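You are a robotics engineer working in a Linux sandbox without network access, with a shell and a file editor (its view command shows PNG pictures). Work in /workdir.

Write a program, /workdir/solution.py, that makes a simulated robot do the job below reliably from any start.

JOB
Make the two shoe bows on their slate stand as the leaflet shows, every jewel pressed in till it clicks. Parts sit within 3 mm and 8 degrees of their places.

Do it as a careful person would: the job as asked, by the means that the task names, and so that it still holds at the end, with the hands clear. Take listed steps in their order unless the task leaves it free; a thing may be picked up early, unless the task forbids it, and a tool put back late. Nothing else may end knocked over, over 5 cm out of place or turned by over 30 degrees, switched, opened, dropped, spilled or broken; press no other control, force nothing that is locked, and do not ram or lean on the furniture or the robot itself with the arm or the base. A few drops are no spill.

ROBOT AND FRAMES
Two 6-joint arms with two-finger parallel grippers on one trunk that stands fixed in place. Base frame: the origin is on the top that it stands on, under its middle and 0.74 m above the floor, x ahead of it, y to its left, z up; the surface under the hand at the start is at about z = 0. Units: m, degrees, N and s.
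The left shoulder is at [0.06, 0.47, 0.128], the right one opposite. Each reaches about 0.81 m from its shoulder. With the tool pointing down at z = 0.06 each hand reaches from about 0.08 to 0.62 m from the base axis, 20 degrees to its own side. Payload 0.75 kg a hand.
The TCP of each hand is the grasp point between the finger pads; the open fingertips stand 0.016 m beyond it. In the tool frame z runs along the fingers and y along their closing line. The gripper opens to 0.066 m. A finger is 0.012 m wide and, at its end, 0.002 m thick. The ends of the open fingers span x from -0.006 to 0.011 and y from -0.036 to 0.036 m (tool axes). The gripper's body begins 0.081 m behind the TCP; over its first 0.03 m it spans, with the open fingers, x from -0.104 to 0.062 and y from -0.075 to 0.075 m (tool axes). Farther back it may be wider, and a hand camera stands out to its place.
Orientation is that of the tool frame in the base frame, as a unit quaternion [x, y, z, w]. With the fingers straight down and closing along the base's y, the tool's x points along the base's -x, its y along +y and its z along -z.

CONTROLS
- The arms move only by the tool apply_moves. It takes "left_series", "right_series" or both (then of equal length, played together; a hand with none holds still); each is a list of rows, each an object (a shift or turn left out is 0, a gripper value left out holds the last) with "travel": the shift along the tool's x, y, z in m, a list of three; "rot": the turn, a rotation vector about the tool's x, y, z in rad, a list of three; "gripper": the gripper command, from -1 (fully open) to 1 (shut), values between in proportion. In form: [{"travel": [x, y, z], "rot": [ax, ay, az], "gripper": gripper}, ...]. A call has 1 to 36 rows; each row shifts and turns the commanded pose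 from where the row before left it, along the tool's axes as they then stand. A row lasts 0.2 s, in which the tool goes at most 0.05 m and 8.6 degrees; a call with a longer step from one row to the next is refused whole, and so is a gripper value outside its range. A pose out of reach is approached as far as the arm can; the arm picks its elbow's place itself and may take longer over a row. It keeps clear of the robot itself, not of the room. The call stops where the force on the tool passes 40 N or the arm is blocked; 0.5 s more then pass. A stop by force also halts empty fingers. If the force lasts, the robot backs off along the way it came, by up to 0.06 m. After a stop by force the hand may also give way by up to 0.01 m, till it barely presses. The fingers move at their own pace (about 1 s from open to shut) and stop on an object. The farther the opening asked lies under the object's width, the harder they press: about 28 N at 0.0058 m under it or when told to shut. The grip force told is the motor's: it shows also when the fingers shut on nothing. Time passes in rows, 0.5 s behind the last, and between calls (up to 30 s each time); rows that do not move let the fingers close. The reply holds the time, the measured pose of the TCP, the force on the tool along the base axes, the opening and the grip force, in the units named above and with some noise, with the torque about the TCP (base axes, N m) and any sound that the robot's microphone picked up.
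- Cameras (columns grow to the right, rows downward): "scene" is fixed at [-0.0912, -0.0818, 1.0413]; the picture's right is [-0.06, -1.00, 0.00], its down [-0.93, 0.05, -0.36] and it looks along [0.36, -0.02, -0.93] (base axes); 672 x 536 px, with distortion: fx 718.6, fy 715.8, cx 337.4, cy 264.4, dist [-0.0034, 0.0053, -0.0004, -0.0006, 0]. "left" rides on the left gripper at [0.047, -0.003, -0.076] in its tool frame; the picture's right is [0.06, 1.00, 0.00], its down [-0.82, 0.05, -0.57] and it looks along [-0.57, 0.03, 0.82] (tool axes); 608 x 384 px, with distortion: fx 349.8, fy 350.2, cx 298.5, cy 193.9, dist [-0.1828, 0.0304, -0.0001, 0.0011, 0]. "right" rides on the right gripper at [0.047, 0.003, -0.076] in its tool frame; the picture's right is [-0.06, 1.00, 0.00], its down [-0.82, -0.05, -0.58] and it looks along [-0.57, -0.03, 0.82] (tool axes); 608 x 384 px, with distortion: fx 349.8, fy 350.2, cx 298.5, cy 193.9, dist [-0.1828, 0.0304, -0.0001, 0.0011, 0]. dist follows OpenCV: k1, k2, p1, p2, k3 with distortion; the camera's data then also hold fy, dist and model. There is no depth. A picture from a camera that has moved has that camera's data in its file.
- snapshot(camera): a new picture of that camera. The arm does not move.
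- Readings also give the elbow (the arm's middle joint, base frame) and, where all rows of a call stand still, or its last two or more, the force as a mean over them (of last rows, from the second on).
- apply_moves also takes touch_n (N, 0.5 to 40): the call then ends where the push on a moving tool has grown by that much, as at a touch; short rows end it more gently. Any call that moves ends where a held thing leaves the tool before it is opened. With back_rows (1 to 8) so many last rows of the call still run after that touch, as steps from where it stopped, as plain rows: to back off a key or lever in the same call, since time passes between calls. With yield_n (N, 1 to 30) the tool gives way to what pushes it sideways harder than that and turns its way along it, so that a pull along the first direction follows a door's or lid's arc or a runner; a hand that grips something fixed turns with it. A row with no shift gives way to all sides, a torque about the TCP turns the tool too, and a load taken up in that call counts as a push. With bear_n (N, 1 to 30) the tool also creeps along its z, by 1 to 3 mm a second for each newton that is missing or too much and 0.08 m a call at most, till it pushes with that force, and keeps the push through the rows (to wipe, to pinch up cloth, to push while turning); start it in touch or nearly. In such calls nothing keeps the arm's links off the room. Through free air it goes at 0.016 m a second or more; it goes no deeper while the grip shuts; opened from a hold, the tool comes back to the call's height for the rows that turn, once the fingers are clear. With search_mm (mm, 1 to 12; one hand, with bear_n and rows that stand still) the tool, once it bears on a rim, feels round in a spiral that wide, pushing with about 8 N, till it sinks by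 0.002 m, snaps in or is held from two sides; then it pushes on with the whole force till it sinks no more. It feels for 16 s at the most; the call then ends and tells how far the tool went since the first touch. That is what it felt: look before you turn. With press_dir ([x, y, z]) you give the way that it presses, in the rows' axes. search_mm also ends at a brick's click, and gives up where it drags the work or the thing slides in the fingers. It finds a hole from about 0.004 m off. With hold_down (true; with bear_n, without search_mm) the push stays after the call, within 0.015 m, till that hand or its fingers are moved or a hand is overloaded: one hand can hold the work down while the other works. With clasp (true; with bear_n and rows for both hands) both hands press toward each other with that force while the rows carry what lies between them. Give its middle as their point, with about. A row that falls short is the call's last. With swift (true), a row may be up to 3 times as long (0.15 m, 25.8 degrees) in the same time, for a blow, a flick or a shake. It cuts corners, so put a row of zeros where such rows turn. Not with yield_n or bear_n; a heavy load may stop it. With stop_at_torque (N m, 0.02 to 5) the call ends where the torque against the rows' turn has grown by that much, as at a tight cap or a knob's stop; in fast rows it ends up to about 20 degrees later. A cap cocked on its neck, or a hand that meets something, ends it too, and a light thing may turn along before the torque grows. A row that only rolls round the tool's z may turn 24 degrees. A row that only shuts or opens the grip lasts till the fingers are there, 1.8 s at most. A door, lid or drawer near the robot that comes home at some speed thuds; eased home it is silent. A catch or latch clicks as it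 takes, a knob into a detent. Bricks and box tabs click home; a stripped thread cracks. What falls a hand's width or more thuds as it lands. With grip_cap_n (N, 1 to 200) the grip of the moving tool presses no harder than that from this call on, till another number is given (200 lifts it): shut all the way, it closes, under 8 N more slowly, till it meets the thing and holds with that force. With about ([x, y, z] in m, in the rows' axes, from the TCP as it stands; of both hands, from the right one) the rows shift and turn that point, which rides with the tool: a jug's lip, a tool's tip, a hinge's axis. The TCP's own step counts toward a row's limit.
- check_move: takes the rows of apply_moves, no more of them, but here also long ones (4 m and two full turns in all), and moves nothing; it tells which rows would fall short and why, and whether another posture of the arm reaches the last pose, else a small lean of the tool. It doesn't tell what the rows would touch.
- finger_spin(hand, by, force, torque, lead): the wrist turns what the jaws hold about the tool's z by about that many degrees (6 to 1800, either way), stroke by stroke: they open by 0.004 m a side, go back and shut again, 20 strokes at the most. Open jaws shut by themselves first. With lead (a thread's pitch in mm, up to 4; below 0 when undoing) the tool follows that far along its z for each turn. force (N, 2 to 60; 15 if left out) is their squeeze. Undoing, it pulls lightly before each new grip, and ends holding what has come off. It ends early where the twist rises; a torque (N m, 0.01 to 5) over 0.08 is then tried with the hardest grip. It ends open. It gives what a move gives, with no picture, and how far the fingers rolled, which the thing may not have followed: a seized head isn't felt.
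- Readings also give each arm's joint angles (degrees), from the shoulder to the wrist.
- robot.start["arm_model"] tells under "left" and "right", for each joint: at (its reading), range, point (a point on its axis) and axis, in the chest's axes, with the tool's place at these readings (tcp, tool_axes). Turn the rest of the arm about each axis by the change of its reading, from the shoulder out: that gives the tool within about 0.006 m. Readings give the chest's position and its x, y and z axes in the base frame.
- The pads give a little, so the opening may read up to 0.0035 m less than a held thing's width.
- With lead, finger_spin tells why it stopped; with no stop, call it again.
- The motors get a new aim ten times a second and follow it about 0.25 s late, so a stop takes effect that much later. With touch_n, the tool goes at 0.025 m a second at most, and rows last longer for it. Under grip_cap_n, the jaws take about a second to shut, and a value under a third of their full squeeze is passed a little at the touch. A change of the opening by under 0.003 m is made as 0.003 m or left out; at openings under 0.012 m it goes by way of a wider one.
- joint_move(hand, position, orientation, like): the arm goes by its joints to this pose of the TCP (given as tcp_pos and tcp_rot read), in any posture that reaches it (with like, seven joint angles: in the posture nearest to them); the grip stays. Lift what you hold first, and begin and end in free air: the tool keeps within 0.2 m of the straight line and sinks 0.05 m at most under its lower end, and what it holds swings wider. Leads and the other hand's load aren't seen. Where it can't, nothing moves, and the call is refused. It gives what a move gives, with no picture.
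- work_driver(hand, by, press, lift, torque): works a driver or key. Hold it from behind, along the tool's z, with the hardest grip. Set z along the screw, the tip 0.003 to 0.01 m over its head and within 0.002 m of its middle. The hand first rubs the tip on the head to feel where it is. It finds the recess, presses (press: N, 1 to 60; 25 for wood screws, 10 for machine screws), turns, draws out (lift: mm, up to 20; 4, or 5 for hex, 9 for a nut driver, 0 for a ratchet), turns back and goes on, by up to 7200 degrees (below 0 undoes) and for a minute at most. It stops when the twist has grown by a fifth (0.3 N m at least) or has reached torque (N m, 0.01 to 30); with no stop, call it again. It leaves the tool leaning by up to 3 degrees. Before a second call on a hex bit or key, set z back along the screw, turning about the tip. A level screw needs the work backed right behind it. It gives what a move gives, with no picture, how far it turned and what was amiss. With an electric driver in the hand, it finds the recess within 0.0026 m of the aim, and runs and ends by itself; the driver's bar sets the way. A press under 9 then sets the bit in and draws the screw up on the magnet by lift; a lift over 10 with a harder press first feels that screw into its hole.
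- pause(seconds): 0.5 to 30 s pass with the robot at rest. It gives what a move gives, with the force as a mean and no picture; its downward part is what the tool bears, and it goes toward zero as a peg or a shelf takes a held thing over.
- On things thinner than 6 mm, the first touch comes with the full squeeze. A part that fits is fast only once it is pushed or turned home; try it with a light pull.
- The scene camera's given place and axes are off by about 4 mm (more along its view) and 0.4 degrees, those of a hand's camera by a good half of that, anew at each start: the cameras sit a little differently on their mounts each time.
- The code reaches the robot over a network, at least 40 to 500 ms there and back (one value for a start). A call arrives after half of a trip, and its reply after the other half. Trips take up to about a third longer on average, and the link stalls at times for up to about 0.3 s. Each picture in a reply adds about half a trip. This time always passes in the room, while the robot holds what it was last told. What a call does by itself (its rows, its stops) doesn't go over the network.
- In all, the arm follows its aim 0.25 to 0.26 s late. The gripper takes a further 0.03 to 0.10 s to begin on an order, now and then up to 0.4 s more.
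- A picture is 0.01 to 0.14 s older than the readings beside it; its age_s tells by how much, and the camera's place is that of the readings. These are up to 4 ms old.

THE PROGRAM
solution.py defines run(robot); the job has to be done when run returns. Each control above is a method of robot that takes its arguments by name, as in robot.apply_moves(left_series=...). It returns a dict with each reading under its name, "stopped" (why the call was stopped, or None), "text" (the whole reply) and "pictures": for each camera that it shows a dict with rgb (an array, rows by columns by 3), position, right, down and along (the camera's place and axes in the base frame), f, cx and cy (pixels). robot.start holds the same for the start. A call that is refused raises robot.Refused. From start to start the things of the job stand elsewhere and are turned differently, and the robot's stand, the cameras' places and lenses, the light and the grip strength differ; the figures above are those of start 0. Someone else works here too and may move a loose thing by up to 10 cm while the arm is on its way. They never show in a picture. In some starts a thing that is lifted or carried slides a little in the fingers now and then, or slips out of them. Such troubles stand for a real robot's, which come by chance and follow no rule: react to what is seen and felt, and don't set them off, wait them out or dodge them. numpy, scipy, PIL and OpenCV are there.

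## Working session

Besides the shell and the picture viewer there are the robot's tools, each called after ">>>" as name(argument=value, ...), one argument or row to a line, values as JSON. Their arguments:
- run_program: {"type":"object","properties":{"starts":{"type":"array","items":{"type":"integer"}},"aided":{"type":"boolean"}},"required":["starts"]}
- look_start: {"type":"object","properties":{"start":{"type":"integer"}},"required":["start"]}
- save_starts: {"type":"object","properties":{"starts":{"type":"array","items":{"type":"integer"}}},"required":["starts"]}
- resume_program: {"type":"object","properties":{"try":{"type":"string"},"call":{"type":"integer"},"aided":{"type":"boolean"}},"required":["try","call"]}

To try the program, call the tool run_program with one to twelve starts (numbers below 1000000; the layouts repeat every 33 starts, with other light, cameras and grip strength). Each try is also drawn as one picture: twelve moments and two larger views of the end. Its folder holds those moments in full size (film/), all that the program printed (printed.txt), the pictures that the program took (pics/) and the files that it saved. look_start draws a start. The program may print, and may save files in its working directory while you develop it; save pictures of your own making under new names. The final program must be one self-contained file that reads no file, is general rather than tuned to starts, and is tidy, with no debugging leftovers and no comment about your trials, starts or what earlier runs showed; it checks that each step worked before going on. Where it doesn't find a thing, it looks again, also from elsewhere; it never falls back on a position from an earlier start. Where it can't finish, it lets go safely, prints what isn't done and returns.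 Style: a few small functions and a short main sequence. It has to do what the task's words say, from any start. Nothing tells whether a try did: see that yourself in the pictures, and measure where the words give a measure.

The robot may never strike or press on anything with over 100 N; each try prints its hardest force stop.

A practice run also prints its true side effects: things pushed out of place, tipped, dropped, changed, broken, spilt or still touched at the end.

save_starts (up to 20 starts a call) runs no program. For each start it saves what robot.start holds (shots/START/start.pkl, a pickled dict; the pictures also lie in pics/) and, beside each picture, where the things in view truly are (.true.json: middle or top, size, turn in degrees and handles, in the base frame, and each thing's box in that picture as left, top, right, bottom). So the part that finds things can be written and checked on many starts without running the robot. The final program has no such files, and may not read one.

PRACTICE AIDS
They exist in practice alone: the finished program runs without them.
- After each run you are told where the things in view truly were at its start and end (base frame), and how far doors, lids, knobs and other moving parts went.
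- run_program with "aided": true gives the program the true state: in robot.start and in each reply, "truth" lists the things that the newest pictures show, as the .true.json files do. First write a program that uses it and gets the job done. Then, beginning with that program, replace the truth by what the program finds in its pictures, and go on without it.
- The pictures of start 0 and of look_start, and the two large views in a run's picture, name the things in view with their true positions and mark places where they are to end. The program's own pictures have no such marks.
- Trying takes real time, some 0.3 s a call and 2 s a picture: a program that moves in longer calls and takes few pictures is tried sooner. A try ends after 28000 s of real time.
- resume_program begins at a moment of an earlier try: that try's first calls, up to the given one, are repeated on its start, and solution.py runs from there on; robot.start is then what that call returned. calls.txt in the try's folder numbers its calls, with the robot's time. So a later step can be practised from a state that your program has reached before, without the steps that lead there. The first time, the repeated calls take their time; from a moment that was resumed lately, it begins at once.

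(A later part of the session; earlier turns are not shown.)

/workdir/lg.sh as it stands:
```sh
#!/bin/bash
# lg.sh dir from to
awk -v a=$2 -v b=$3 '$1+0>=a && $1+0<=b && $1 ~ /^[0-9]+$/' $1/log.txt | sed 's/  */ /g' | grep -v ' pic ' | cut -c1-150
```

>>> run_program(
  starts=[200,201,202,203,204,205,206,207,208,209,210,211],
)

```text
start 200: the program ran to its end; ended at 1025 s after 609 calls; force stops 0; side effects: none; picture: runs/028_start200/film.png
truly, at the start (base frame, m): ribbon tail middle [0.175, 0.07, 0.009], turned 31.0 degrees; glitter bow middle [0.436, -0.54, 0.016], turned -152.0 degrees; ribbon tail middle [0.255, -0.457, 0.015], turned -19.0 degrees; glitter bow middle [0.48, 0.131, 0.016], turned 142.0 degrees; knot jewel middle [0.407, -0.169, 0.018], turned -164.0 degrees; knot jewel middle [0.452, -0.331, 0.018], turned 116.0 degrees; round jewel middle [0.393, -0.07, 0.018], turned 84.0 degrees; round jewel middle [0.458, -0.379, 0.018], turned -131.0 degrees; round jewel middle [0.394, -0.378, 0.018], turned 3.0 degrees; round jewel middle [0.442, -0.225, 0.018], turned 99.0 degrees; round jewel middle [0.404, -0.017, 0.018], turned 77.0 degrees; round jewel middle [0.365, -0.335, 0.018], turned -107.0 degrees; round jewel middle [0.478, -0.049, 0.018], turned 73.0 degrees; round jewel middle [0.366, -0.159, 0.018], turned 16.0 degrees; slate bow stand middle [0.283, -0.18, 0.028], turned -90.0 degrees; bow project board middle [0.345, -0.18, 0.005], turned -90.0 degrees
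truly, at the end (base frame, m): ribbon tail middle [0.279, -0.096, 0.027], turned -90.0 degrees; glitter bow middle [0.302, -0.096, 0.037], turned -91.0 degrees; ribbon tail middle [0.279, -0.263, 0.027], turned -89.0 degrees; glitter bow middle [0.302, -0.262, 0.037], turned -89.0 degrees; knot jewel middle [0.302, -0.097, 0.048], turned -90.0 degrees; knot jewel middle [0.302, -0.263, 0.048], turned 90.0 degrees; round jewel middle [0.302, -0.07, 0.048], turned 39.0 degrees; round jewel middle [0.302, -0.288, 0.048], turned -146.0 degrees; round jewel middle [0.302, -0.236, 0.048], turned -10.0 degrees; round jewel middle [0.301, -0.122, 0.048], turned 73.0 degrees; round jewel middle [0.303, -0.046, 0.048], turned 91.0 degrees; round jewel middle [0.302, -0.312, 0.048], turned -18.0 degrees; round jewel middle [0.301, -0.146, 0.048], turned 88.0 degrees; round jewel middle [0.301, -0.212, 0.048], turned 106.0 degrees; napkin middle [0.341, 0.411, 0.016], its own corners [[0.477, 0.409, 0.001], [0.377, 0.369, 0.002], [0.251, 0.472, 0.001], [0.357, 0.533, 0.001]], 31% lying open; slate bow stand middle [0.284, -0.18, 0.028], turned -90.0 degrees
Trouble: the right arm stopped in row 7 (right hand): the held thing left the tool; the commanded pose is now the measured one.
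Trouble: the blue bow is no longer where it was seen.
Both bows stand on the slate, and every jewel has clicked home.

start 201: the program ran to its end; ended at 1344 s after 642 calls; force stops 0; side effects: none; picture: runs/028_start201/film.png
truly, at the start (base frame, m): ribbon tail middle [0.241, 0.265, 0.015], turned -172.0 degrees; glitter bow middle [0.473, -0.387, 0.016], turned -54.0 degrees; ribbon tail middle [0.21, -0.37, 0.015], turned 121.0 degrees; glitter bow middle [0.411, 0.281, 0.016], turned -23.0 degrees; knot jewel middle [0.412, 0.051, 0.018], turned -24.0 degrees; knot jewel middle [0.495, -0.192, 0.014], turned -87.0 degrees; round jewel middle [0.367, -0.232, 0.018], turned -13.0 degrees; round jewel middle [0.406, -0.22, 0.018], turned 24.0 degrees; round jewel middle [0.399, -0.162, 0.018], turned -30.0 degrees; round jewel middle [0.46, 0.008, 0.018], turned -108.0 degrees; round jewel middle [0.504, -0.078, 0.009], turned 40.0 degrees; round jewel middle [0.386, -0.024, 0.018], turned -109.0 degrees; round jewel middle [0.468, -0.131, 0.018], turned 44.0 degrees; round jewel middle [0.37, -0.294, 0.018], turned 19.0 degrees; slate bow stand middle [0.283, -0.08, 0.028], turned -90.0 degrees; bow project board middle [0.345, -0.08, 0.005], turned -90.0 degrees
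truly, at the end (base frame, m): ribbon tail middle [0.278, 0.002, 0.027], turned -90.0 degrees; glitter bow middle [0.302, 0.002, 0.037], turned 91.0 degrees; ribbon tail middle [0.278, -0.163, 0.027], turned -90.0 degrees; glitter bow middle [0.302, -0.163, 0.037], turned 89.0 degrees; knot jewel middle [0.301, 0.003, 0.048], turned -89.0 degrees; knot jewel middle [0.301, -0.163, 0.048], turned 90.0 degrees; round jewel middle [0.301, -0.189, 0.048], turned -59.0 degrees; round jewel middle [0.302, -0.137, 0.048], turned -22.0 degrees; round jewel middle [0.302, -0.023, 0.048], turned -74.0 degrees; round jewel middle [0.301, 0.028, 0.048], turned -148.0 degrees; round jewel middle [0.302, -0.047, 0.048], turned 140.0 degrees; round jewel middle [0.301, 0.052, 0.048], turned -110.0 degrees; round jewel middle [0.303, -0.113, 0.048], turned 29.0 degrees; round jewel middle [0.301, -0.213, 0.048], turned 17.0 degrees; napkin middle [0.341, 0.511, 0.016], its own corners [[0.477, 0.509, 0.001], [0.377, 0.469, 0.002], [0.251, 0.572, 0.001], [0.357, 0.633, 0.001]], 31% lying open; slate bow stand middle [0.283, -0.08, 0.028], turned -90.0 degrees
Trouble: the fingers did not close squarely on the knot jewel.
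Both bows stand on the slate, and every jewel has clicked home.

start 202: the program ran to its end; ended at 952 s after 541 calls; force stops 0; side effects: none; picture: runs/028_start202/film.png
truly, at the start (base frame, m): ribbon tail middle [0.2, 0.166, 0.014], turned -61.0 degrees; glitter bow middle [0.445, -0.366, 0.016], turned -114.0 degrees; ribbon tail middle [0.191, -0.319, 0.012], turned -157.0 degrees; glitter bow middle [0.354, 0.278, 0.016], turned -55.0 degrees; knot jewel middle [0.454, 0.009, 0.018], turned 12.0 degrees; knot jewel middle [0.467, -0.259, 0.018], turned 79.0 degrees; round jewel middle [0.376, 0.05, 0.018], turned 161.0 degrees; round jewel middle [0.505, -0.199, 0.007], turned -109.0 degrees; round jewel middle [0.358, -0.307, 0.018], turned -54.0 degrees; round jewel middle [0.481, -0.095, 0.018], turned -2.0 degrees; round jewel middle [0.483, -0.045, 0.018], turned 160.0 degrees; round jewel middle [0.39, -0.051, 0.018], turned 90.0 degrees; round jewel middle [0.449, -0.211, 0.018], turned 167.0 degrees; round jewel middle [0.365, -0.162, 0.018], turned -152.0 degrees; slate bow stand middle [0.283, -0.08, 0.028], turned -90.0 degrees; bow project board middle [0.345, -0.08, 0.005], turned -90.0 degrees
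truly, at the end (base frame, m): ribbon tail middle [0.278, 0.003, 0.027], turned -89.0 degrees; glitter bow middle [0.302, 0.003, 0.037], turned -90.0 degrees; ribbon tail middle [0.279, -0.162, 0.027], turned -90.0 degrees; glitter bow middle [0.301, -0.162, 0.037], turned 91.0 degrees; knot jewel middle [0.301, 0.003, 0.048], turned 90.0 degrees; knot jewel middle [0.302, -0.163, 0.048], turned 90.0 degrees; round jewel middle [0.302, 0.029, 0.048], turned 39.0 degrees; round jewel middle [0.3, -0.136, 0.048], turned -81.0 degrees; round jewel middle [0.302, -0.188, 0.048], turned -82.0 degrees; round jewel middle [0.302, -0.023, 0.048], turned 12.0 degrees; round jewel middle [0.302, 0.053, 0.048], turned 174.0 degrees; round jewel middle [0.302, -0.047, 0.048], turned 73.0 degrees; round jewel middle [0.302, -0.212, 0.048], turned 170.0 degrees; round jewel middle [0.3, -0.112, 0.048], turned 0.0 degrees; napkin middle [0.34, 0.511, 0.016], its own corners [[0.476, 0.509, 0.001], [0.377, 0.47, 0.002], [0.25, 0.572, 0.001], [0.356, 0.633, 0.001]], 31% lying open; blue t-shirt middle [0.38, -0.695, 0.036], its own corners (two of the hem, then the upper outer ends) [[0.375, -0.616, 0.005], [0.383, -0.688, 0.005], [0.281, -0.744, 0.005], [0.456, -0.64, 0.005]], the middle of its top edge [0.357, -0.779, 0.009], 20% lying open
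Both bows stand on the slate, and every jewel has clicked home.

start 203: the program ran to its end; ended at 1207 s after 613 calls; force stops 0; side effects: none; picture: runs/028_start203/film.png
truly, at the start (base frame, m): ribbon tail middle [0.197, 0.139, 0.013], turned -28.0 degrees; glitter bow middle [0.434, -0.463, 0.016], turned -123.0 degrees; ribbon tail middle [0.233, -0.473, 0.015], turned 23.0 degrees; glitter bow middle [0.457, 0.146, 0.016], turned -128.0 degrees; knot jewel middle [0.438, -0.21, 0.018], turned 155.0 degrees; knot jewel middle [0.443, -0.277, 0.018], turned 54.0 degrees; round jewel middle [0.364, -0.059, 0.018], turned -40.0 degrees; round jewel middle [0.48, -0.047, 0.018], turned -148.0 degrees; round jewel middle [0.352, -0.382, 0.018], turned 64.0 degrees; round jewel middle [0.42, -0.037, 0.018], turned -105.0 degrees; round jewel middle [0.461, -0.325, 0.018], turned 66.0 degrees; round jewel middle [0.395, -0.226, 0.018], turned -117.0 degrees; round jewel middle [0.401, 0.02, 0.018], turned -142.0 degrees; round jewel middle [0.39, -0.267, 0.018], turned 90.0 degrees; slate bow stand middle [0.283, -0.18, 0.028], turned -90.0 degrees; bow project board middle [0.345, -0.18, 0.005], turned -90.0 degrees
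truly, at the end (base frame, m): ribbon tail middle [0.279, -0.096, 0.027], turned -89.0 degrees; glitter bow middle [0.302, -0.097, 0.037], turned -89.0 degrees; ribbon tail middle [0.279, -0.263, 0.027], turned -90.0 degrees; glitter bow middle [0.303, -0.262, 0.037], turned 91.0 degrees; knot jewel middle [0.302, -0.096, 0.048], turned -90.0 degrees; knot jewel middle [0.302, -0.262, 0.048], turned 90.0 degrees; round jewel middle [0.302, -0.236, 0.048], turned -96.0 degrees; round jewel middle [0.303, -0.123, 0.048], turned -104.0 degrees; round jewel middle [0.303, -0.288, 0.048], turned 52.0 degrees; round jewel middle [0.302, -0.071, 0.048], turned -75.0 degrees; round jewel middle [0.303, -0.312, 0.048], turned 69.0 degrees; round jewel middle [0.303, -0.147, 0.048], turned -117.0 degrees; round jewel middle [0.301, -0.047, 0.048], turned 173.0 degrees; round jewel middle [0.302, -0.212, 0.048], turned 94.0 degrees; napkin middle [0.341, 0.411, 0.016], its own corners [[0.477, 0.409, 0.001], [0.377, 0.369, 0.002], [0.251, 0.472, 0.001], [0.357, 0.533, 0.001]], 31% lying open; slate bow stand middle [0.284, -0.179, 0.028], turned -90.0 degrees
Trouble: the tail does not sit in its place.
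Both bows stand on the slate, and every jewel has clicked home.

start 204: the program ran to its end; ended at 1206 s after 588 calls; force stops 0; side effects: none; picture: runs/028_start204/film.png
truly, at the start (base frame, m): ribbon tail middle [0.197, 0.321, 0.013], turned -128.0 degrees; glitter bow middle [0.444, -0.331, 0.016], turned -169.0 degrees; ribbon tail middle [0.291, -0.335, 0.015], turned -85.0 degrees; glitter bow middle [0.43, 0.315, 0.016], turned -178.0 degrees; knot jewel middle [0.466, 0.172, 0.018], turned 118.0 degrees; knot jewel middle [0.432, 0.01, 0.018], turned -169.0 degrees; round jewel middle [0.39, 0.107, 0.018], turned 90.0 degrees; round jewel middle [0.451, 0.221, 0.018], turned -101.0 degrees; round jewel middle [0.384, 0.067, 0.018], turned 46.0 degrees; round jewel middle [0.421, -0.05, 0.018], turned -78.0 degrees; round jewel middle [0.504, 0.006, 0.009], turned -42.0 degrees; round jewel middle [0.401, -0.201, 0.018], turned 59.0 degrees; round jewel middle [0.483, -0.082, 0.018], turned 73.0 degrees; round jewel middle [0.373, -0.072, 0.018], turned -73.0 degrees; slate bow stand middle [0.283, 0.02, 0.028], turned -90.0 degrees; bow project board middle [0.345, 0.02, 0.005], turned -90.0 degrees
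truly, at the end (base frame, m): ribbon tail middle [0.278, 0.103, 0.027], turned -90.0 degrees; glitter bow middle [0.302, 0.102, 0.037], turned -89.0 degrees; ribbon tail middle [0.278, -0.063, 0.027], turned -90.0 degrees; glitter bow middle [0.301, -0.063, 0.037], turned 91.0 degrees; knot jewel middle [0.301, 0.103, 0.048], turned 90.0 degrees; knot jewel middle [0.301, -0.063, 0.048], turned 91.0 degrees; round jewel middle [0.302, 0.076, 0.048], turned 135.0 degrees; round jewel middle [0.302, 0.128, 0.048], turned -73.0 degrees; round jewel middle [0.301, -0.037, 0.048], turned 31.0 degrees; round jewel middle [0.302, -0.089, 0.048], turned -141.0 degrees; round jewel middle [0.301, 0.152, 0.048], turned 143.0 degrees; round jewel middle [0.302, -0.113, 0.048], turned 59.0 degrees; round jewel middle [0.301, -0.013, 0.048], turned 87.0 degrees; round jewel middle [0.302, 0.052, 0.048], turned -60.0 degrees; blue t-shirt middle [0.379, -0.595, 0.036], its own corners (two of the hem, then the upper outer ends) [[0.375, -0.516, 0.005], [0.383, -0.588, 0.005], [0.281, -0.644, 0.005], [0.456, -0.54, 0.005]], the middle of its top edge [0.356, -0.679, 0.009], 20% lying open; laundry tub middle [0.37, -0.592, 0.045], turned 0.0 degrees
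Trouble: the yellow jewel is no longer where it was seen.
Both bows stand on the slate, and every jewel has clicked home.

start 205: the program ran to its end; ended at 931 s after 573 calls; force stops 0; side effects: none; picture: runs/028_start205/film.png
truly, at the start (base frame, m): ribbon tail middle [0.24, 0.232, 0.015], turned -95.0 degrees; glitter bow middle [0.48, -0.363, 0.016], turned 146.0 degrees; ribbon tail middle [0.305, -0.327, 0.015], turned 76.0 degrees; glitter bow middle [0.365, 0.204, 0.016], turned -29.0 degrees; knot jewel middle [0.47, -0.075, 0.018], turned -90.0 degrees; knot jewel middle [0.506, -0.171, 0.011], turned 1.0 degrees; round jewel middle [0.366, 0.037, 0.018], turned -44.0 degrees; round jewel middle [0.474, -0.217, 0.018], turned -50.0 degrees; round jewel middle [0.365, -0.239, 0.018], turned -133.0 degrees; round jewel middle [0.47, 0.066, 0.018], turned -25.0 degrees; round jewel middle [0.401, -0.165, 0.018], turned 123.0 degrees; round jewel middle [0.39, -0.051, 0.018], turned 90.0 degrees; round jewel middle [0.421, -0.218, 0.018], turned 31.0 degrees; round jewel middle [0.378, -0.013, 0.018], turned -101.0 degrees; slate bow stand middle [0.283, -0.08, 0.028], turned -90.0 degrees; bow project board middle [0.345, -0.08, 0.005], turned -90.0 degrees
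truly, at the end (base frame, m): ribbon tail middle [0.278, 0.003, 0.027], turned -90.0 degrees; glitter bow middle [0.302, 0.004, 0.037], turned -90.0 degrees; ribbon tail middle [0.278, -0.163, 0.027], turned -90.0 degrees; glitter bow middle [0.302, -0.162, 0.037], turned -91.0 degrees; knot jewel middle [0.301, 0.003, 0.048], turned -90.0 degrees; knot jewel middle [0.301, -0.163, 0.048], turned 90.0 degrees; round jewel middle [0.302, -0.022, 0.048], turned 15.0 degrees; round jewel middle [0.302, -0.136, 0.048], turned -79.0 degrees; round jewel middle [0.301, -0.188, 0.048], turned -175.0 degrees; round jewel middle [0.302, 0.03, 0.048], turned -54.0 degrees; round jewel middle [0.303, -0.112, 0.048], turned 110.0 degrees; round jewel middle [0.302, -0.046, 0.048], turned 61.0 degrees; round jewel middle [0.301, -0.212, 0.048], turned 23.0 degrees; round jewel middle [0.302, 0.054, 0.048], turned -112.0 degrees; napkin middle [0.34, 0.511, 0.016], its own corners [[0.476, 0.509, 0.001], [0.377, 0.47, 0.002], [0.25, 0.572, 0.001], [0.356, 0.633, 0.001]], 31% lying open; slate bow stand middle [0.283, -0.08, 0.028], turned -90.0 degrees
Trouble: the yellow jewel is no longer where it was seen.
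Both bows stand on the slate, and every jewel has clicked home.

start 206: the program ran to its end; ended at 943 s after 511 calls; force stops 0; side effects: none; picture: runs/028_start206/film.png
truly, at the start (base frame, m): ribbon tail middle [0.241, 0.201, 0.015], turned -158.0 degrees; glitter bow middle [0.468, -0.334, 0.016], turned 120.0 degrees; ribbon tail middle [0.208, -0.249, 0.015], turned 2.0 degrees; glitter bow middle [0.394, 0.277, 0.016], turned 12.0 degrees; knot jewel middle [0.415, -0.062, 0.018], turned 89.0 degrees; knot jewel middle [0.459, -0.193, 0.018], turned 159.0 degrees; round jewel middle [0.365, 0.159, 0.018], turned 140.0 degrees; round jewel middle [0.454, -0.083, 0.018], turned -25.0 degrees; round jewel middle [0.389, -0.215, 0.018], turned 89.0 degrees; round jewel middle [0.504, 0.076, 0.008], turned -146.0 degrees; round jewel middle [0.465, -0.013, 0.018], turned -60.0 degrees; round jewel middle [0.371, -0.168, 0.018], turned -71.0 degrees; round jewel middle [0.462, -0.152, 0.018], turned -5.0 degrees; round jewel middle [0.396, -0.019, 0.018], turned -166.0 degrees; slate bow stand middle [0.283, -0.03, 0.028], turned -90.0 degrees; bow project board middle [0.345, -0.03, 0.005], turned -90.0 degrees
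truly, at the end (base frame, m): ribbon tail middle [0.278, 0.054, 0.027], turned -90.0 degrees; glitter bow middle [0.302, 0.054, 0.037], turned -89.0 degrees; ribbon tail middle [0.279, -0.112, 0.027], turned -90.0 degrees; glitter bow middle [0.302, -0.112, 0.037], turned -90.0 degrees; knot jewel middle [0.302, 0.053, 0.048], turned 90.0 degrees; knot jewel middle [0.302, -0.113, 0.048], turned 90.0 degrees; round jewel middle [0.302, 0.08, 0.048], turned -174.0 degrees; round jewel middle [0.302, -0.086, 0.048], turned 125.0 degrees; round jewel middle [0.302, -0.138, 0.048], turned 43.0 degrees; round jewel middle [0.302, 0.028, 0.048], turned -91.0 degrees; round jewel middle [0.301, 0.104, 0.048], turned -74.0 degrees; round jewel middle [0.302, -0.162, 0.048], turned -87.0 degrees; round jewel middle [0.302, -0.062, 0.048], turned -21.0 degrees; round jewel middle [0.303, 0.004, 0.048], turned -166.0 degrees; blue t-shirt middle [0.38, -0.645, 0.036], its own corners (two of the hem, then the upper outer ends) [[0.375, -0.566, 0.005], [0.383, -0.638, 0.005], [0.281, -0.694, 0.005], [0.456, -0.59, 0.005]], the middle of its top edge [0.357, -0.729, 0.009], 20% lying open; laundry tub middle [0.37, -0.642, 0.045], turned 0.0 degrees
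Both bows stand on the slate, and every jewel has clicked home.

start 207: the program ran to its end; ended at 724 s after 456 calls; force stops 0; side effects: none; picture: runs/028_start207/film.png
truly, at the start (base frame, m): ribbon tail middle [0.238, 0.369, 0.015], turned -2.0 degrees; glitter bow middle [0.411, -0.283, 0.016], turned -54.0 degrees; ribbon tail middle [0.208, -0.319, 0.015], turned -97.0 degrees; glitter bow middle [0.462, 0.377, 0.016], turned 49.0 degrees; knot jewel middle [0.407, 0.118, 0.018], turned 13.0 degrees; knot jewel middle [0.444, -0.133, 0.018], turned -36.0 degrees; round jewel middle [0.364, 0.188, 0.018], turned -59.0 degrees; round jewel middle [0.43, -0.184, 0.018], turned 148.0 degrees; round jewel middle [0.375, -0.139, 0.018], turned 85.0 degrees; round jewel middle [0.447, -0.083, 0.018], turned 128.0 degrees; round jewel middle [0.438, 0.21, 0.018], turned 115.0 degrees; round jewel middle [0.392, 0.019, 0.018], turned -98.0 degrees; round jewel middle [0.456, 0.081, 0.018], turned -54.0 degrees; round jewel middle [0.381, -0.086, 0.018], turned 123.0 degrees; slate bow stand middle [0.283, 0.02, 0.028], turned -90.0 degrees; bow project board middle [0.345, 0.02, 0.005], turned -90.0 degrees
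truly, at the end (base frame, m): ribbon tail middle [0.277, 0.104, 0.027], turned -92.0 degrees; glitter bow middle [0.302, 0.102, 0.037], turned 90.0 degrees; ribbon tail middle [0.278, -0.063, 0.027], turned -90.0 degrees; glitter bow middle [0.302, -0.063, 0.037], turned -89.0 degrees; knot jewel middle [0.301, 0.103, 0.048], turned -90.0 degrees; knot jewel middle [0.301, -0.063, 0.048], turned 90.0 degrees; round jewel middle [0.301, 0.128, 0.048], turned -164.0 degrees; round jewel middle [0.302, -0.089, 0.048], turned -140.0 degrees; round jewel middle [0.301, -0.037, 0.048], turned 147.0 degrees; round jewel middle [0.302, 0.076, 0.048], turned 172.0 degrees; round jewel middle [0.301, 0.152, 0.048], turned 40.0 degrees; round jewel middle [0.301, -0.013, 0.048], turned -111.0 degrees; round jewel middle [0.302, 0.052, 0.048], turned 37.0 degrees; round jewel middle [0.303, -0.113, 0.048], turned 154.0 degrees; blue t-shirt middle [0.379, -0.595, 0.036], its own corners (two of the hem, then the upper outer ends) [[0.375, -0.516, 0.005], [0.383, -0.588, 0.005], [0.281, -0.644, 0.005], [0.456, -0.54, 0.005]], the middle of its top edge [0.356, -0.679, 0.009], 20% lying open; laundry tub middle [0.37, -0.592, 0.045], turned 0.0 degrees
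Both bows stand on the slate, and every jewel has clicked home.

start 208: the program ran to its end; ended at 884 s after 487 calls; force stops 0; side effects: none; picture: runs/028_start208/film.png
truly, at the start (base frame, m): ribbon tail middle [0.088, 0.121, 0.005], turned -154.0 degrees; glitter bow middle [0.473, -0.428, 0.016], turned 149.0 degrees; ribbon tail middle [0.274, -0.298, 0.015], turned -179.0 degrees; glitter bow middle [0.371, 0.29, 0.016], turned 101.0 degrees; knot jewel middle [0.509, -0.066, 0.014], turned -90.0 degrees; knot jewel middle [0.419, -0.264, 0.018], turned -179.0 degrees; round jewel middle [0.363, -0.07, 0.018], turned -46.0 degrees; round jewel middle [0.467, 0.139, 0.018], turned 170.0 degrees; round jewel middle [0.39, -0.213, 0.018], turned -14.0 degrees; round jewel middle [0.45, -0.061, 0.018], turned -89.0 degrees; round jewel middle [0.423, -0.008, 0.018], turned 18.0 degrees; round jewel middle [0.37, -0.171, 0.018], turned -104.0 degrees; round jewel middle [0.452, 0.08, 0.018], turned 151.0 degrees; round jewel middle [0.37, 0.082, 0.018], turned -46.0 degrees; slate bow stand middle [0.283, -0.08, 0.028], turned -90.0 degrees; bow project board middle [0.345, -0.08, 0.005], turned -90.0 degrees
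truly, at the end (base frame, m): ribbon tail middle [0.278, 0.003, 0.027], turned -90.0 degrees; glitter bow middle [0.301, 0.003, 0.037], turned 91.0 degrees; ribbon tail middle [0.279, -0.163, 0.027], turned -90.0 degrees; glitter bow middle [0.302, -0.162, 0.037], turned 90.0 degrees; knot jewel middle [0.301, 0.003, 0.048], turned 91.0 degrees; knot jewel middle [0.302, -0.163, 0.048], turned -90.0 degrees; round jewel middle [0.302, -0.136, 0.048], turned -103.0 degrees; round jewel middle [0.301, 0.029, 0.048], turned -144.0 degrees; round jewel middle [0.302, -0.188, 0.048], turned -60.0 degrees; round jewel middle [0.301, -0.023, 0.048], turned -58.0 degrees; round jewel middle [0.302, -0.112, 0.048], turned 31.0 degrees; round jewel middle [0.302, -0.212, 0.048], turned -119.0 degrees; round jewel middle [0.301, -0.047, 0.048], turned -177.0 degrees; round jewel middle [0.3, 0.053, 0.048], turned -16.0 degrees; napkin middle [0.34, 0.511, 0.016], its own corners [[0.476, 0.509, 0.001], [0.377, 0.47, 0.002], [0.25, 0.572, 0.001], [0.356, 0.633, 0.001]], 31% lying open; slate bow stand middle [0.283, -0.08, 0.028], turned -90.0 degrees
Both bows stand on the slate, and every jewel has clicked home.

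start 209: the program ran to its end; ended at 943 s after 517 calls; force stops 0; side effects: none; picture: runs/028_start209/film.png
truly, at the start (base frame, m): ribbon tail middle [0.22, 0.213, 0.015], turned 168.0 degrees; glitter bow middle [0.441, -0.39, 0.016], turned -180.0 degrees; ribbon tail middle [0.294, -0.438, 0.015], turned -69.0 degrees; glitter bow middle [0.449, 0.235, 0.016], turned 103.0 degrees; knot jewel middle [0.419, 0.11, 0.018], turned 109.0 degrees; knot jewel middle [0.407, -0.071, 0.018], turned -70.0 degrees; round jewel middle [0.393, -0.029, 0.018], turned 135.0 degrees; round jewel middle [0.462, -0.162, 0.018], turned 118.0 degrees; round jewel middle [0.39, -0.109, 0.018], turned 90.0 degrees; round jewel middle [0.46, -0.281, 0.018], turned 164.0 degrees; round jewel middle [0.442, -0.009, 0.018], turned 20.0 degrees; round jewel middle [0.371, 0.085, 0.018], turned 163.0 degrees; round jewel middle [0.474, -0.211, 0.018], turned 144.0 degrees; round jewel middle [0.384, -0.311, 0.018], turned -150.0 degrees; slate bow stand middle [0.283, -0.08, 0.028], turned -90.0 degrees; bow project board middle [0.345, -0.08, 0.005], turned -90.0 degrees
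truly, at the end (base frame, m): ribbon tail middle [0.279, 0.003, 0.027], turned -90.0 degrees; glitter bow middle [0.301, 0.003, 0.037], turned -91.0 degrees; ribbon tail middle [0.278, -0.164, 0.027], turned -87.0 degrees; glitter bow middle [0.302, -0.162, 0.037], turned 90.0 degrees; knot jewel middle [0.302, 0.004, 0.048], turned 91.0 degrees; knot jewel middle [0.302, -0.162, 0.048], turned -90.0 degrees; round jewel middle [0.301, 0.029, 0.048], turned 150.0 degrees; round jewel middle [0.302, -0.136, 0.048], turned 86.0 degrees; round jewel middle [0.301, -0.023, 0.048], turned 46.0 degrees; round jewel middle [0.302, -0.188, 0.048], turned 148.0 degrees; round jewel middle [0.301, -0.047, 0.048], turned 49.0 degrees; round jewel middle [0.302, 0.053, 0.048], turned 109.0 degrees; round jewel middle [0.302, -0.112, 0.048], turned 146.0 degrees; round jewel middle [0.303, -0.212, 0.048], turned -135.0 degrees; blue t-shirt middle [0.38, -0.695, 0.036], its own corners (two of the hem, then the upper outer ends) [[0.375, -0.616, 0.005], [0.383, -0.688, 0.005], [0.281, -0.744, 0.005], [0.456, -0.64, 0.005]], the middle of its top edge [0.357, -0.779, 0.009], 20% lying open; laundry tub middle [0.37, -0.692, 0.045], turned 0.0 degrees
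Both bows stand on the slate, and every jewel has clicked home.

start 210: the program ran to its end; ended at 946 s after 531 calls; force stops 0; side effects: none; picture: runs/028_start210/film.png
truly, at the start (base frame, m): ribbon tail middle [0.2, 0.187, 0.014], turned -129.0 degrees; glitter bow middle [0.433, -0.416, 0.016], turned 75.0 degrees; ribbon tail middle [0.215, -0.406, 0.015], turned -64.0 degrees; glitter bow middle [0.383, 0.251, 0.016], turned 139.0 degrees; knot jewel middle [0.401, -0.096, 0.018], turned -108.0 degrees; knot jewel middle [0.432, -0.043, 0.018], turned 156.0 degrees; round jewel middle [0.383, 0.08, 0.018], turned -74.0 degrees; round jewel middle [0.474, -0.212, 0.018], turned -46.0 degrees; round jewel middle [0.381, -0.032, 0.018], turned 15.0 degrees; round jewel middle [0.456, -0.285, 0.018], turned -76.0 degrees; round jewel middle [0.467, -0.161, 0.018], turned -138.0 degrees; round jewel middle [0.372, 0.021, 0.018], turned -82.0 degrees; round jewel middle [0.482, -0.055, 0.018], turned -159.0 degrees; round jewel middle [0.393, -0.178, 0.018], turned 76.0 degrees; slate bow stand middle [0.283, -0.08, 0.028], turned -90.0 degrees; bow project board middle [0.345, -0.08, 0.005], turned -90.0 degrees
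truly, at the end (base frame, m): ribbon tail middle [0.279, 0.003, 0.027], turned -89.0 degrees; glitter bow middle [0.302, 0.004, 0.037], turned 92.0 degrees; ribbon tail middle [0.279, -0.163, 0.027], turned -89.0 degrees; glitter bow middle [0.302, -0.162, 0.037], turned 90.0 degrees; knot jewel middle [0.302, -0.162, 0.048], turned -90.0 degrees; knot jewel middle [0.302, 0.004, 0.048], turned -90.0 degrees; round jewel middle [0.301, 0.03, 0.048], turned -148.0 degrees; round jewel middle [0.302, -0.136, 0.048], turned -60.0 degrees; round jewel middle [0.303, -0.022, 0.048], turned -29.0 degrees; round jewel middle [0.302, -0.188, 0.048], turned -91.0 degrees; round jewel middle [0.303, -0.112, 0.048], turned -138.0 degrees; round jewel middle [0.3, 0.054, 0.048], turned -140.0 degrees; round jewel middle [0.304, -0.046, 0.048], turned -158.0 degrees; round jewel middle [0.302, -0.212, 0.048], turned 75.0 degrees; napkin middle [0.34, 0.511, 0.016], its own corners [[0.476, 0.509, 0.001], [0.377, 0.47, 0.002], [0.25, 0.572, 0.001], [0.356, 0.633, 0.001]], 31% lying open; slate bow stand middle [0.284, -0.079, 0.028], turned -90.0 degrees
Trouble: the blue bow is no longer where it was seen.
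Both bows stand on the slate, and every jewel has clicked home.

start 211: the program ran to its end; ended at 983 s after 492 calls; force stops 0; side effects: none; picture: runs/028_start211/film.png
truly, at the start (base frame, m): ribbon tail middle [0.233, 0.147, 0.015], turned 58.0 degrees; glitter bow middle [0.413, -0.508, 0.016], turned 71.0 degrees; ribbon tail middle [0.275, -0.443, 0.015], turned 176.0 degrees; glitter bow middle [0.441, 0.15, 0.016], turned 44.0 degrees; knot jewel middle [0.471, 0.018, 0.018], turned -117.0 degrees; knot jewel middle [0.434, -0.381, 0.018], turned 16.0 degrees; round jewel middle [0.37, -0.085, 0.018], turned -128.0 degrees; round jewel middle [0.473, -0.364, 0.018], turned -133.0 degrees; round jewel middle [0.395, -0.189, 0.018], turned 26.0 degrees; round jewel middle [0.493, -0.252, 0.008], turned 82.0 degrees; round jewel middle [0.418, -0.103, 0.018], turned 173.0 degrees; round jewel middle [0.366, -0.135, 0.018], turned -41.0 degrees; round jewel middle [0.418, -0.255, 0.018], turned 144.0 degrees; round jewel middle [0.363, -0.185, 0.018], turned -88.0 degrees; slate bow stand middle [0.283, -0.18, 0.028], turned -90.0 degrees; bow project board middle [0.345, -0.18, 0.005], turned -90.0 degrees
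truly, at the end (base frame, m): ribbon tail middle [0.279, -0.097, 0.027], turned -89.0 degrees; glitter bow middle [0.302, -0.097, 0.037], turned 89.0 degrees; ribbon tail middle [0.279, -0.262, 0.027], turned -90.0 degrees; glitter bow middle [0.303, -0.262, 0.037], turned -90.0 degrees; knot jewel middle [0.302, -0.096, 0.048], turned -90.0 degrees; knot jewel middle [0.302, -0.262, 0.048], turned 89.0 degrees; round jewel middle [0.303, -0.071, 0.048], turned 171.0 degrees; round jewel middle [0.303, -0.288, 0.048], turned -147.0 degrees; round jewel middle [0.302, -0.123, 0.048], turned -17.0 degrees; round jewel middle [0.303, -0.236, 0.048], turned 170.0 degrees; round jewel middle [0.303, -0.047, 0.048], turned 158.0 degrees; round jewel middle [0.302, -0.147, 0.048], turned -71.0 degrees; round jewel middle [0.303, -0.312, 0.048], turned 148.0 degrees; round jewel middle [0.303, -0.212, 0.048], turned 17.0 degrees; napkin middle [0.34, 0.411, 0.016], its own corners [[0.476, 0.409, 0.001], [0.377, 0.37, 0.002], [0.25, 0.472, 0.001], [0.356, 0.533, 0.001]], 31% lying open; slate bow stand middle [0.284, -0.179, 0.028], turned -90.0 degrees
Trouble: the blue bow is no longer where it was seen.
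Both bows stand on the slate, and every jewel has clicked home.
```

```bash
cd /workdir; ls runs/028_start210 runs/028_start210/film; tail -3 runs/028_start210/calls.txt | cut -c1-300; for d in runs/028_*; do echo $d snaps $(grep -c -i "snap[^s]" $d/calls.txt) pops $(grep -c -i "pop" $d/calls.txt) thud $(grep -c -i "thud" $d/calls.txt); done
```

```text
runs/028_start210:
calls.txt
film
film.png
pics
printed.txt
solution.py

runs/028_start210/film:
00_0s.png
01_37s.png
02_62s.png
03_111s.png
04_159s.png
05_227s.png
06_284s.png
07_406s.png
08_558s.png
09_731s.png
10_810s.png
11_946s.png
529 941.6 s apply_moves
530 941.8 s snapshot
531 945.6 s apply_moves
runs/028_start200 snaps 0 pops 0 thud 0
runs/028_start201 snaps 0 pops 0 thud 0
runs/028_start202 snaps 0 pops 0 thud 0
runs/028_start203 snaps 0 pops 0 thud 0
runs/028_start204 snaps 0 pops 0 thud 0
runs/028_start205 snaps 0 pops 0 thud 0
runs/028_start206 snaps 0 pops 0 thud 0
runs/028_start207 snaps 0 pops 0 thud 0
runs/028_start208 snaps 0 pops 0 thud 0
runs/028_start209 snaps 0 pops 0 thud 0
runs/028_start210 snaps 0 pops 0 thud 0
runs/028_start211 snaps 0 pops 0 thud 0
```

View /workdir/runs/028_start210/film.png

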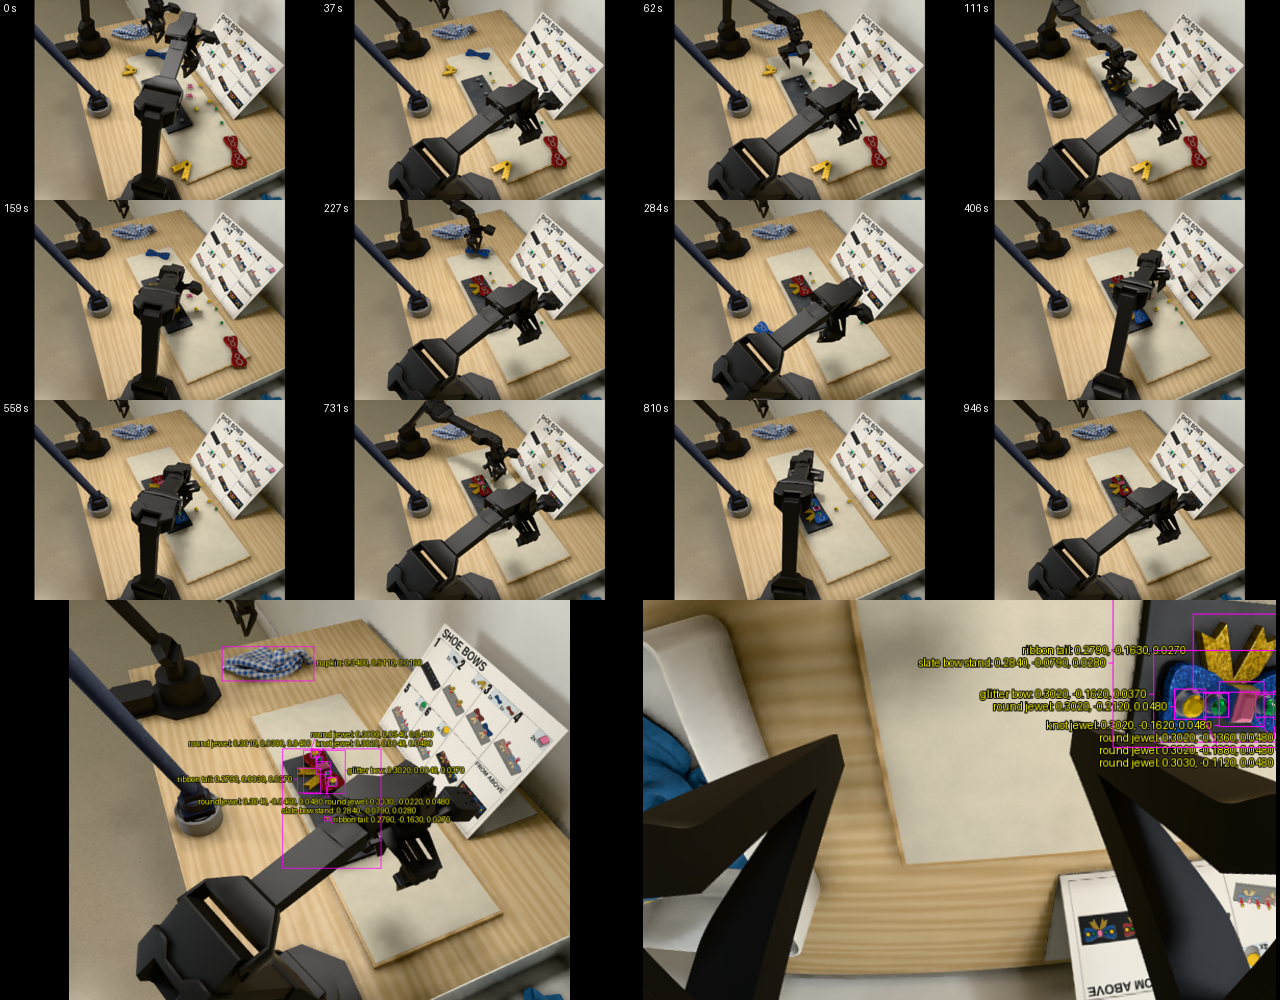

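```bash
cd /workdir && ./lg.sh runs/027_start52 460 488; ./lg.sh runs/027_start55 600 631 | grep -v follow; cat > endpics.py <<'E'
import glob,sys,cv2,numpy as np
tiles=[]
for d in sorted(glob.glob(sys.argv[1])):
    for side in ('left','right'):
        f=sorted(glob.glob(d+'/pics/*_%s.png'%side),key=lambda s:int(s.split('/')[-1].split('_')[0]))[-1]
        im=cv2.imread(f)[20:300,130:480];im=cv2.resize(im,(260,208),interpolation=cv2.INTER_AREA)
        cv2.putText(im,d[-3:]+' '+side,(3,14),0,.5,(255,0,255),1);tiles.append(im)
while len(tiles)%6: tiles.append(tiles[0]*0)
cv2.imwrite(sys.argv[2],np.vstack([np.hstack(tiles[i:i+6]) for i in range(0,len(tiles),6)]))
E
python3 endpics.py 'runs/028_*' v/end028.png
```

```text
462 follow blue bow True sh0.84/81 d [-0.15 -0.52 1.65 -0.46 0.23 -1.24] [18.9 -82.8 32.7 y-91.9 t0.5] T[ 19 -83 37] y88 t0
462 follow knot jewel True sc1.47 d [-0.33 0.33 0. 0. 0. 0. ] [18.9 -83.4 40.0 y-90.0 t0.0] T[ 19 -83 48] y90 t0
462 follow green jewel True sc1.62 d [ 0.17 -0.83 0. 0. 0. 0. ] [18.7 -109.6 40.0 y-90.0 t0.0] T[ 18 -109 48] y-165 t0
462 follow green jewel True sc1.50 d [ 0.17 -0.17 0. 0. 0. 0. ] [20.4 -56.9 40.0 y-90.0 t0.0] T[ 20 -57 48] y74 t0
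462 follow yellow jewel True sc1.38 d [ 0.33 -0.17 0. 0. 0. 0. ] [18.1 -132.9 40.0 y-90.0 t0.0] T[ 18 -133 48] y-150 t0
462 follow yellow jewel True sc1.57 d [-0.17 0. 0. 0. 0. 0. ] [20.9 -32.8 40.0 y-90.0 t0.0] T[ 21 -33 48] y-53 t0
462 ANGLE blue bow -1.9 T[ 19 -83 37] y88 t0
463 swoop [-0.9 1.09 -0.11 0.47 0.41 -0.22] el101
463 HOVER right [16.8 -131.6 69.9 y-90.2 t179.4]
464 follow blue bow True sh0.85/93 d [-0.48 -0.76 1.19 0.42 0.37 0.27] [18.9 -83.5 32.2 y-91.6 t0.6] T[ 19 -83 37] y88 t0
464 place [17.6 -133.3 40.0 y-90.0 t0.0] MISS 
465 grip 40.0 -> 39.5 [ 17.73 -132.73 68.6 ] F [0.5 1. 1.3]
466 swoop [-0.6 -1.28 -0.42 -0.15 -0.39 0.22] el103
467 swoop [-0.22 -1.12 -0.92 0.18 0.11 -0.26] el102
468 swoop [ 0.1 0.61 0.19 0.01 0.1 -0.26] el102
469 sink 14.2 [ 20.62 -131.63 48.27] F [-0.4 1.3 1.8]
470 grip 0.0 -> 17.4 [ 21.41 -132.62 47.98] F [-0.1 0.3 4.7]
471 grip 34.0 -> 33.6 [ 21.51 -132.52 47.98] F [0.7 0.3 1.2]
472 lift: moved [-2.18 -2.23 32.48]
474 follow blue bow True sh0.79/94 d [-0.11 0.33 1.71 -0.26 0.19 4.17] [18.9 -83.0 32.7 y-87.4 t0.3] T[ 19 -83 37] y93 t0
474 follow knot jewel True sc1.27 d [0. 0.5 0. 0. 0. 0. ] [19.3 -83.5 40.0 y-90.0 t0.0] T[ 19 -83 48] y90 t0
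474 follow green jewel True sc1.47 d [ 0.5 -0.5 0. 0. 0. 0. ] [21.0 -109.4 40.0 y-90.0 t0.0] T[ 20 -109 48] y-160 t0
474 follow green jewel True sc1.66 d [0. 0.5 0. 0. 0. 0. ] [18.2 -56.5 40.0 y-90.0 t0.0] T[ 18 -57 48] y79 t0
474 follow yellow jewel True sc1.47 d [0.33 0.17 0. 0. 0. 0. ] [21.9 -132.8 40.0 y-90.0 t0.0] T[ 22 -133 48] y-146 t0
474 follow yellow jewel True sc1.09 d [-0.33 -2.33 0. 0. 0. 0. ] [16.8 -35.4 40.0 y-90.0 t0.0] T[ 17 -33 48] y-49 t0
474 ANGLE blue bow 2.5 T[ 19 -83 37] y93 t0
475 swoop [ 1.39 0.8 0.03 -0.09 0.01 0.09] el100
475 HOVER right [23.0 -132.1 70.0 y-89.9 t179.9]
476 follow blue bow True sh0.90/98 d [-0.49 -0.5 1.21 0.42 0.52 0.15] [18.9 -83.5 32.2 y-87.3 t0.7] T[ 19 -83 37] y93 t0
476 place [21.3 -133.2 40.0 y-90.0 t0.0] MISS 
477 grip 40.0 -> 39.5 [ 23.01 -132.49 69.02] F [0.6 0.1 1.6]
478 swoop [ 0.54 -0.14 0.34 -0.07 -0.03 0.02] el102
479 sink 14.3 [ 17.28 -134.15 48.09] F [0.2 1.1 2.4]
480 grip 0.0 -> 17.4 [ 17.95 -135.27 47.52] F [ 0.1 -0.9 3.3]
481 grip 34.0 -> 33.6 [ 18.21 -135.38 47.01] F [1. 1.2 1.7]
482 lift: moved [-0.46 0.58 34.99]
484 follow blue bow True sh0.85/86 d [-0.84 0.41 1.43 -0.39 0.41 -2.86] [18.1 -82.9 32.4 y-90.2 t0.6] T[ 18 -83 37] y90 t0
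484 follow knot jewel True sc1.34 d [0.5 0.33 0. 0. 0. 0. ] [18.9 -83.5 40.0 y-89.9 t0.0] T[ 19 -83 48] y90 t0
484 follow green jewel True sc1.56 d [ 0.33 -0.33 0. 0. 0. 0. ] [18.8 -109.2 40.0 y-89.9 t0.0] T[ 18 -109 48] y-163 t0
484 follow green jewel True sc1.49 d [0.17 0.33 0. 0. 0. 0. ] [18.8 -56.5 40.0 y-89.9 t0.0] T[ 18 -57 48] y76 t0
484 follow yellow jewel True sc1.54 d [ 0. -0.17 0. 0. 0. 0. ] [18.4 -133.0 40.0 y-89.9 t0.0] T[ 18 -133 48] y-148 t0
484 follow yellow jewel True sc1.14 d [-0.33 0. 0. 0. 0. 0. ] [18.4 -32.8 40.0 y-89.9 t0.0] T[ 18 -33 48] y-52 t0
484 ANGLE blue bow -0.2 T[ 18 -83 37] y90 t0
487 follow red bow True sh0.73/71 d [ 0.59 -1.05 0.03 0.75 0.34 0.5 ] [19.0 81.5 31.0 y-89.3 t0.8] T[18 82 37] y91 t0
487 follow knot jewel True sc1.28 d [0.67 1.83 0. 0. 0. 0. ] [19.7 82.7 40.0 y-90.0 t0.0] T[19 83 48] y-90 t0
487 follow green jewel True sc1.48 d [0. 0.83 0. 0. 0. 0. ] [19.4 56.3 40.0 y-90.0 t0.0] T[18 56 48] y82 t0
487 follow green jewel True sc1.61 d [0. 0.83 0. 0. 0. 0. ] [18.8 108.3 40.0 y-90.0 t0.0] T[ 18 108 48] y-76 t0
487 follow yellow jewel True sc1.33 d [-0.33 0.83 0. 0. 0. 0. ] [18.1 132.3 40.0 y-90.0 t0.0] T[ 18 132 48] y8 t0
487 follow yellow jewel True sc1.47 d [-0.83 0.33 0. 0. 0. 0. ] [18.8 31.8 40.0 y-90.0 t0.0] T[19 32 48] y-86 t0
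487 ANGLE red bow 0.7 T[18 82 37] y91 t0
488 END real 1582s cpu 36s
601 ANGLE red bow 4.4 T[19 83 37] y94 t0
602 swoop [ 0.14 -1.06 -0.03 -0.07 -0.04 -0.21] el64
602 HOVER left [15.3 132.3 70.0 y89.8 t179.9]
603 place [15.3 132.4 40.0 y-90.0 t0.0] MISS 
604 grip 40.0 -> 40.0 [ 14.9 132.36 69.29] F [ 0.8 -0.7 1.4]
605 swoop [-1.33 1.53 0.63 -0.2 0.01 -0.03] el65
606 swoop [ 0.9 -0.65 -1.21 0.04 -0.06 0.19] el64
607 swoop [ 0.54 -0.98 -0.1 0.28 0.03 -0.02] el64
608 swoop [-0.06 0.01 -0.15 0.04 0.1 0.01] el64
609 sink 13.8 [ 19.09 132.51 49.71] F [-0.6 -1.1 1.7]
610 sink 1.7 [ 19.13 132.32 47.71] F [ 0. -0.7 1.3]
611 grip 0.0 -> 17.6 [ 18.61 132.12 47.29] F [-0.2 -1. 5.3]
612 grip 34.0 -> 33.6 [ 18.18 132.23 46.8 ] F [ 0.1 -2.5 1.7]
613 lift: moved [-0.04 -0.01 30.48]
615 ANGLE red bow 1.7 T[19 83 37] y92 t0
616 swoop [ 1.49 1.03 -0.32 -0.19 0.02 0.15] el64
616 HOVER left [19.5 134.2 69.7 y90.1 t179.8]
617 place [18.3 132.4 40.0 y-90.0 t0.0] MISS 
618 grip 40.0 -> 40.0 [ 19.35 133.69 68.92] F [ 0. -1. 1.9]
619 swoop [-1.61 -1.63 -0.05 -0.19 0.16 0.22] el64
620 swoop [-0.21 1.53 1.04 0.42 -0.19 -0.29] el64
621 swoop [-0.06 -1.19 -1.15 0.11 -0.02 -0.03] el64
622 swoop [ 0.68 1.47 0.65 0.15 0.04 -0.28] el64
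623 swoop [-1.43 0.29 1.6 -0.12 0.07 0.22] el64
624 swoop [ 0.04 -0.71 0.53 0.03 -0.09 0.05] el64
625 sink 14.5 [ 21.34 131.31 48.32] F [ 0.9 -1.2 2.6]
626 grip 0.0 -> 17.6 [ 20.53 131.31 46.99] F [ 0.6 -0.6 4.6]
627 grip 34.0 -> 34.6 [ 20.11 131.17 46.83] F [ 1.2 -1.4 0.8]
628 lift: moved [ 0.6 -0.65 30.06]
630 ANGLE red bow -0.8 T[19 83 37] y89 t0
631 END real 2029s cpu 80s
```

View /workdir/v/end028.png

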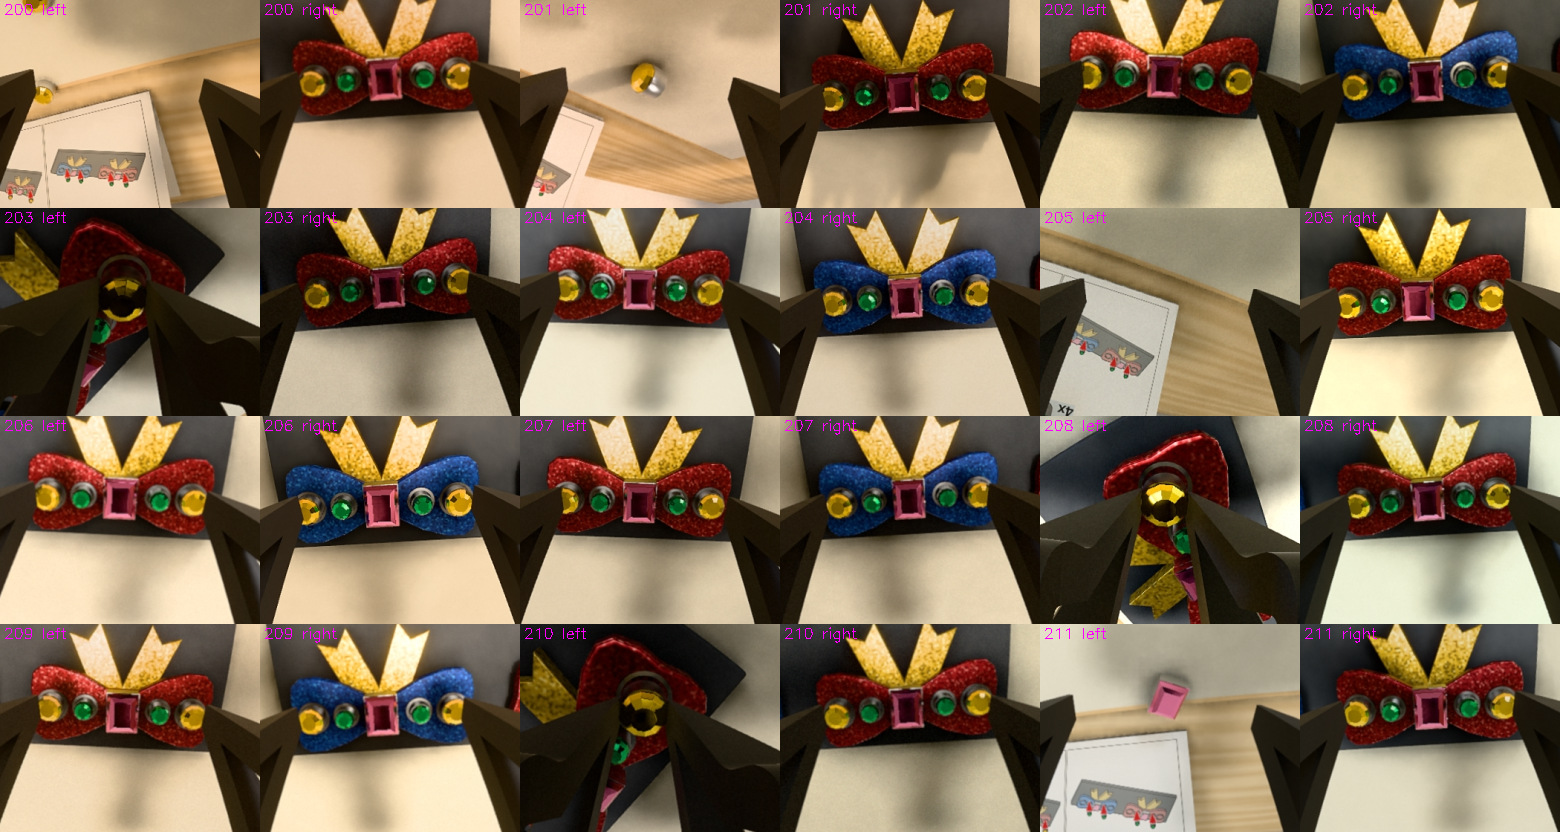

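```bash
cd /workdir && ls runs/028_start203/pics/*.png | sed -n 24,48p | xargs -n1 basename | tr '\n' ' '; cat > mm.py <<'E'
import sys,glob,cv2,numpy as np
d,a,b,out=sys.argv[1],int(sys.argv[2]),int(sys.argv[3]),sys.argv[4]
fs=[f for f in sorted(glob.glob(d+'/pics/*.png'),key=lambda s:int(s.split('/')[-1].split('_')[0])) if a<=int(f.split('/')[-1].split('_')[0])<=b]
T=[]
for f in fs:
    im=cv2.resize(cv2.imread(f),(400,252),interpolation=cv2.INTER_AREA);cv2.putText(im,f.split('/')[-1][:-4],(3,14),0,.5,(255,0,255),1);T.append(im)
while len(T)%4:T.append(T[0]*0)
cv2.imwrite(out,np.vstack([np.hstack(T[i:i+4]) for i in range(0,len(T),4)]))
E
python3 mm.py runs/028_start203 23 42 v/s203.png
```

```text
056_left.png 068_left.png 073_left.png 080_left.png 089_left.png 091_left.png 101_left.png 110_left.png 118_left.png 122_left.png 130_left.png 136_right.png 138_right.png 140_right.png 143_right.png 145_right.png 147_right.png 149_right.png 152_right.png 154_right.png 156_right.png 158_right.png 160_right.png 162_right.png 165_right.png 
```

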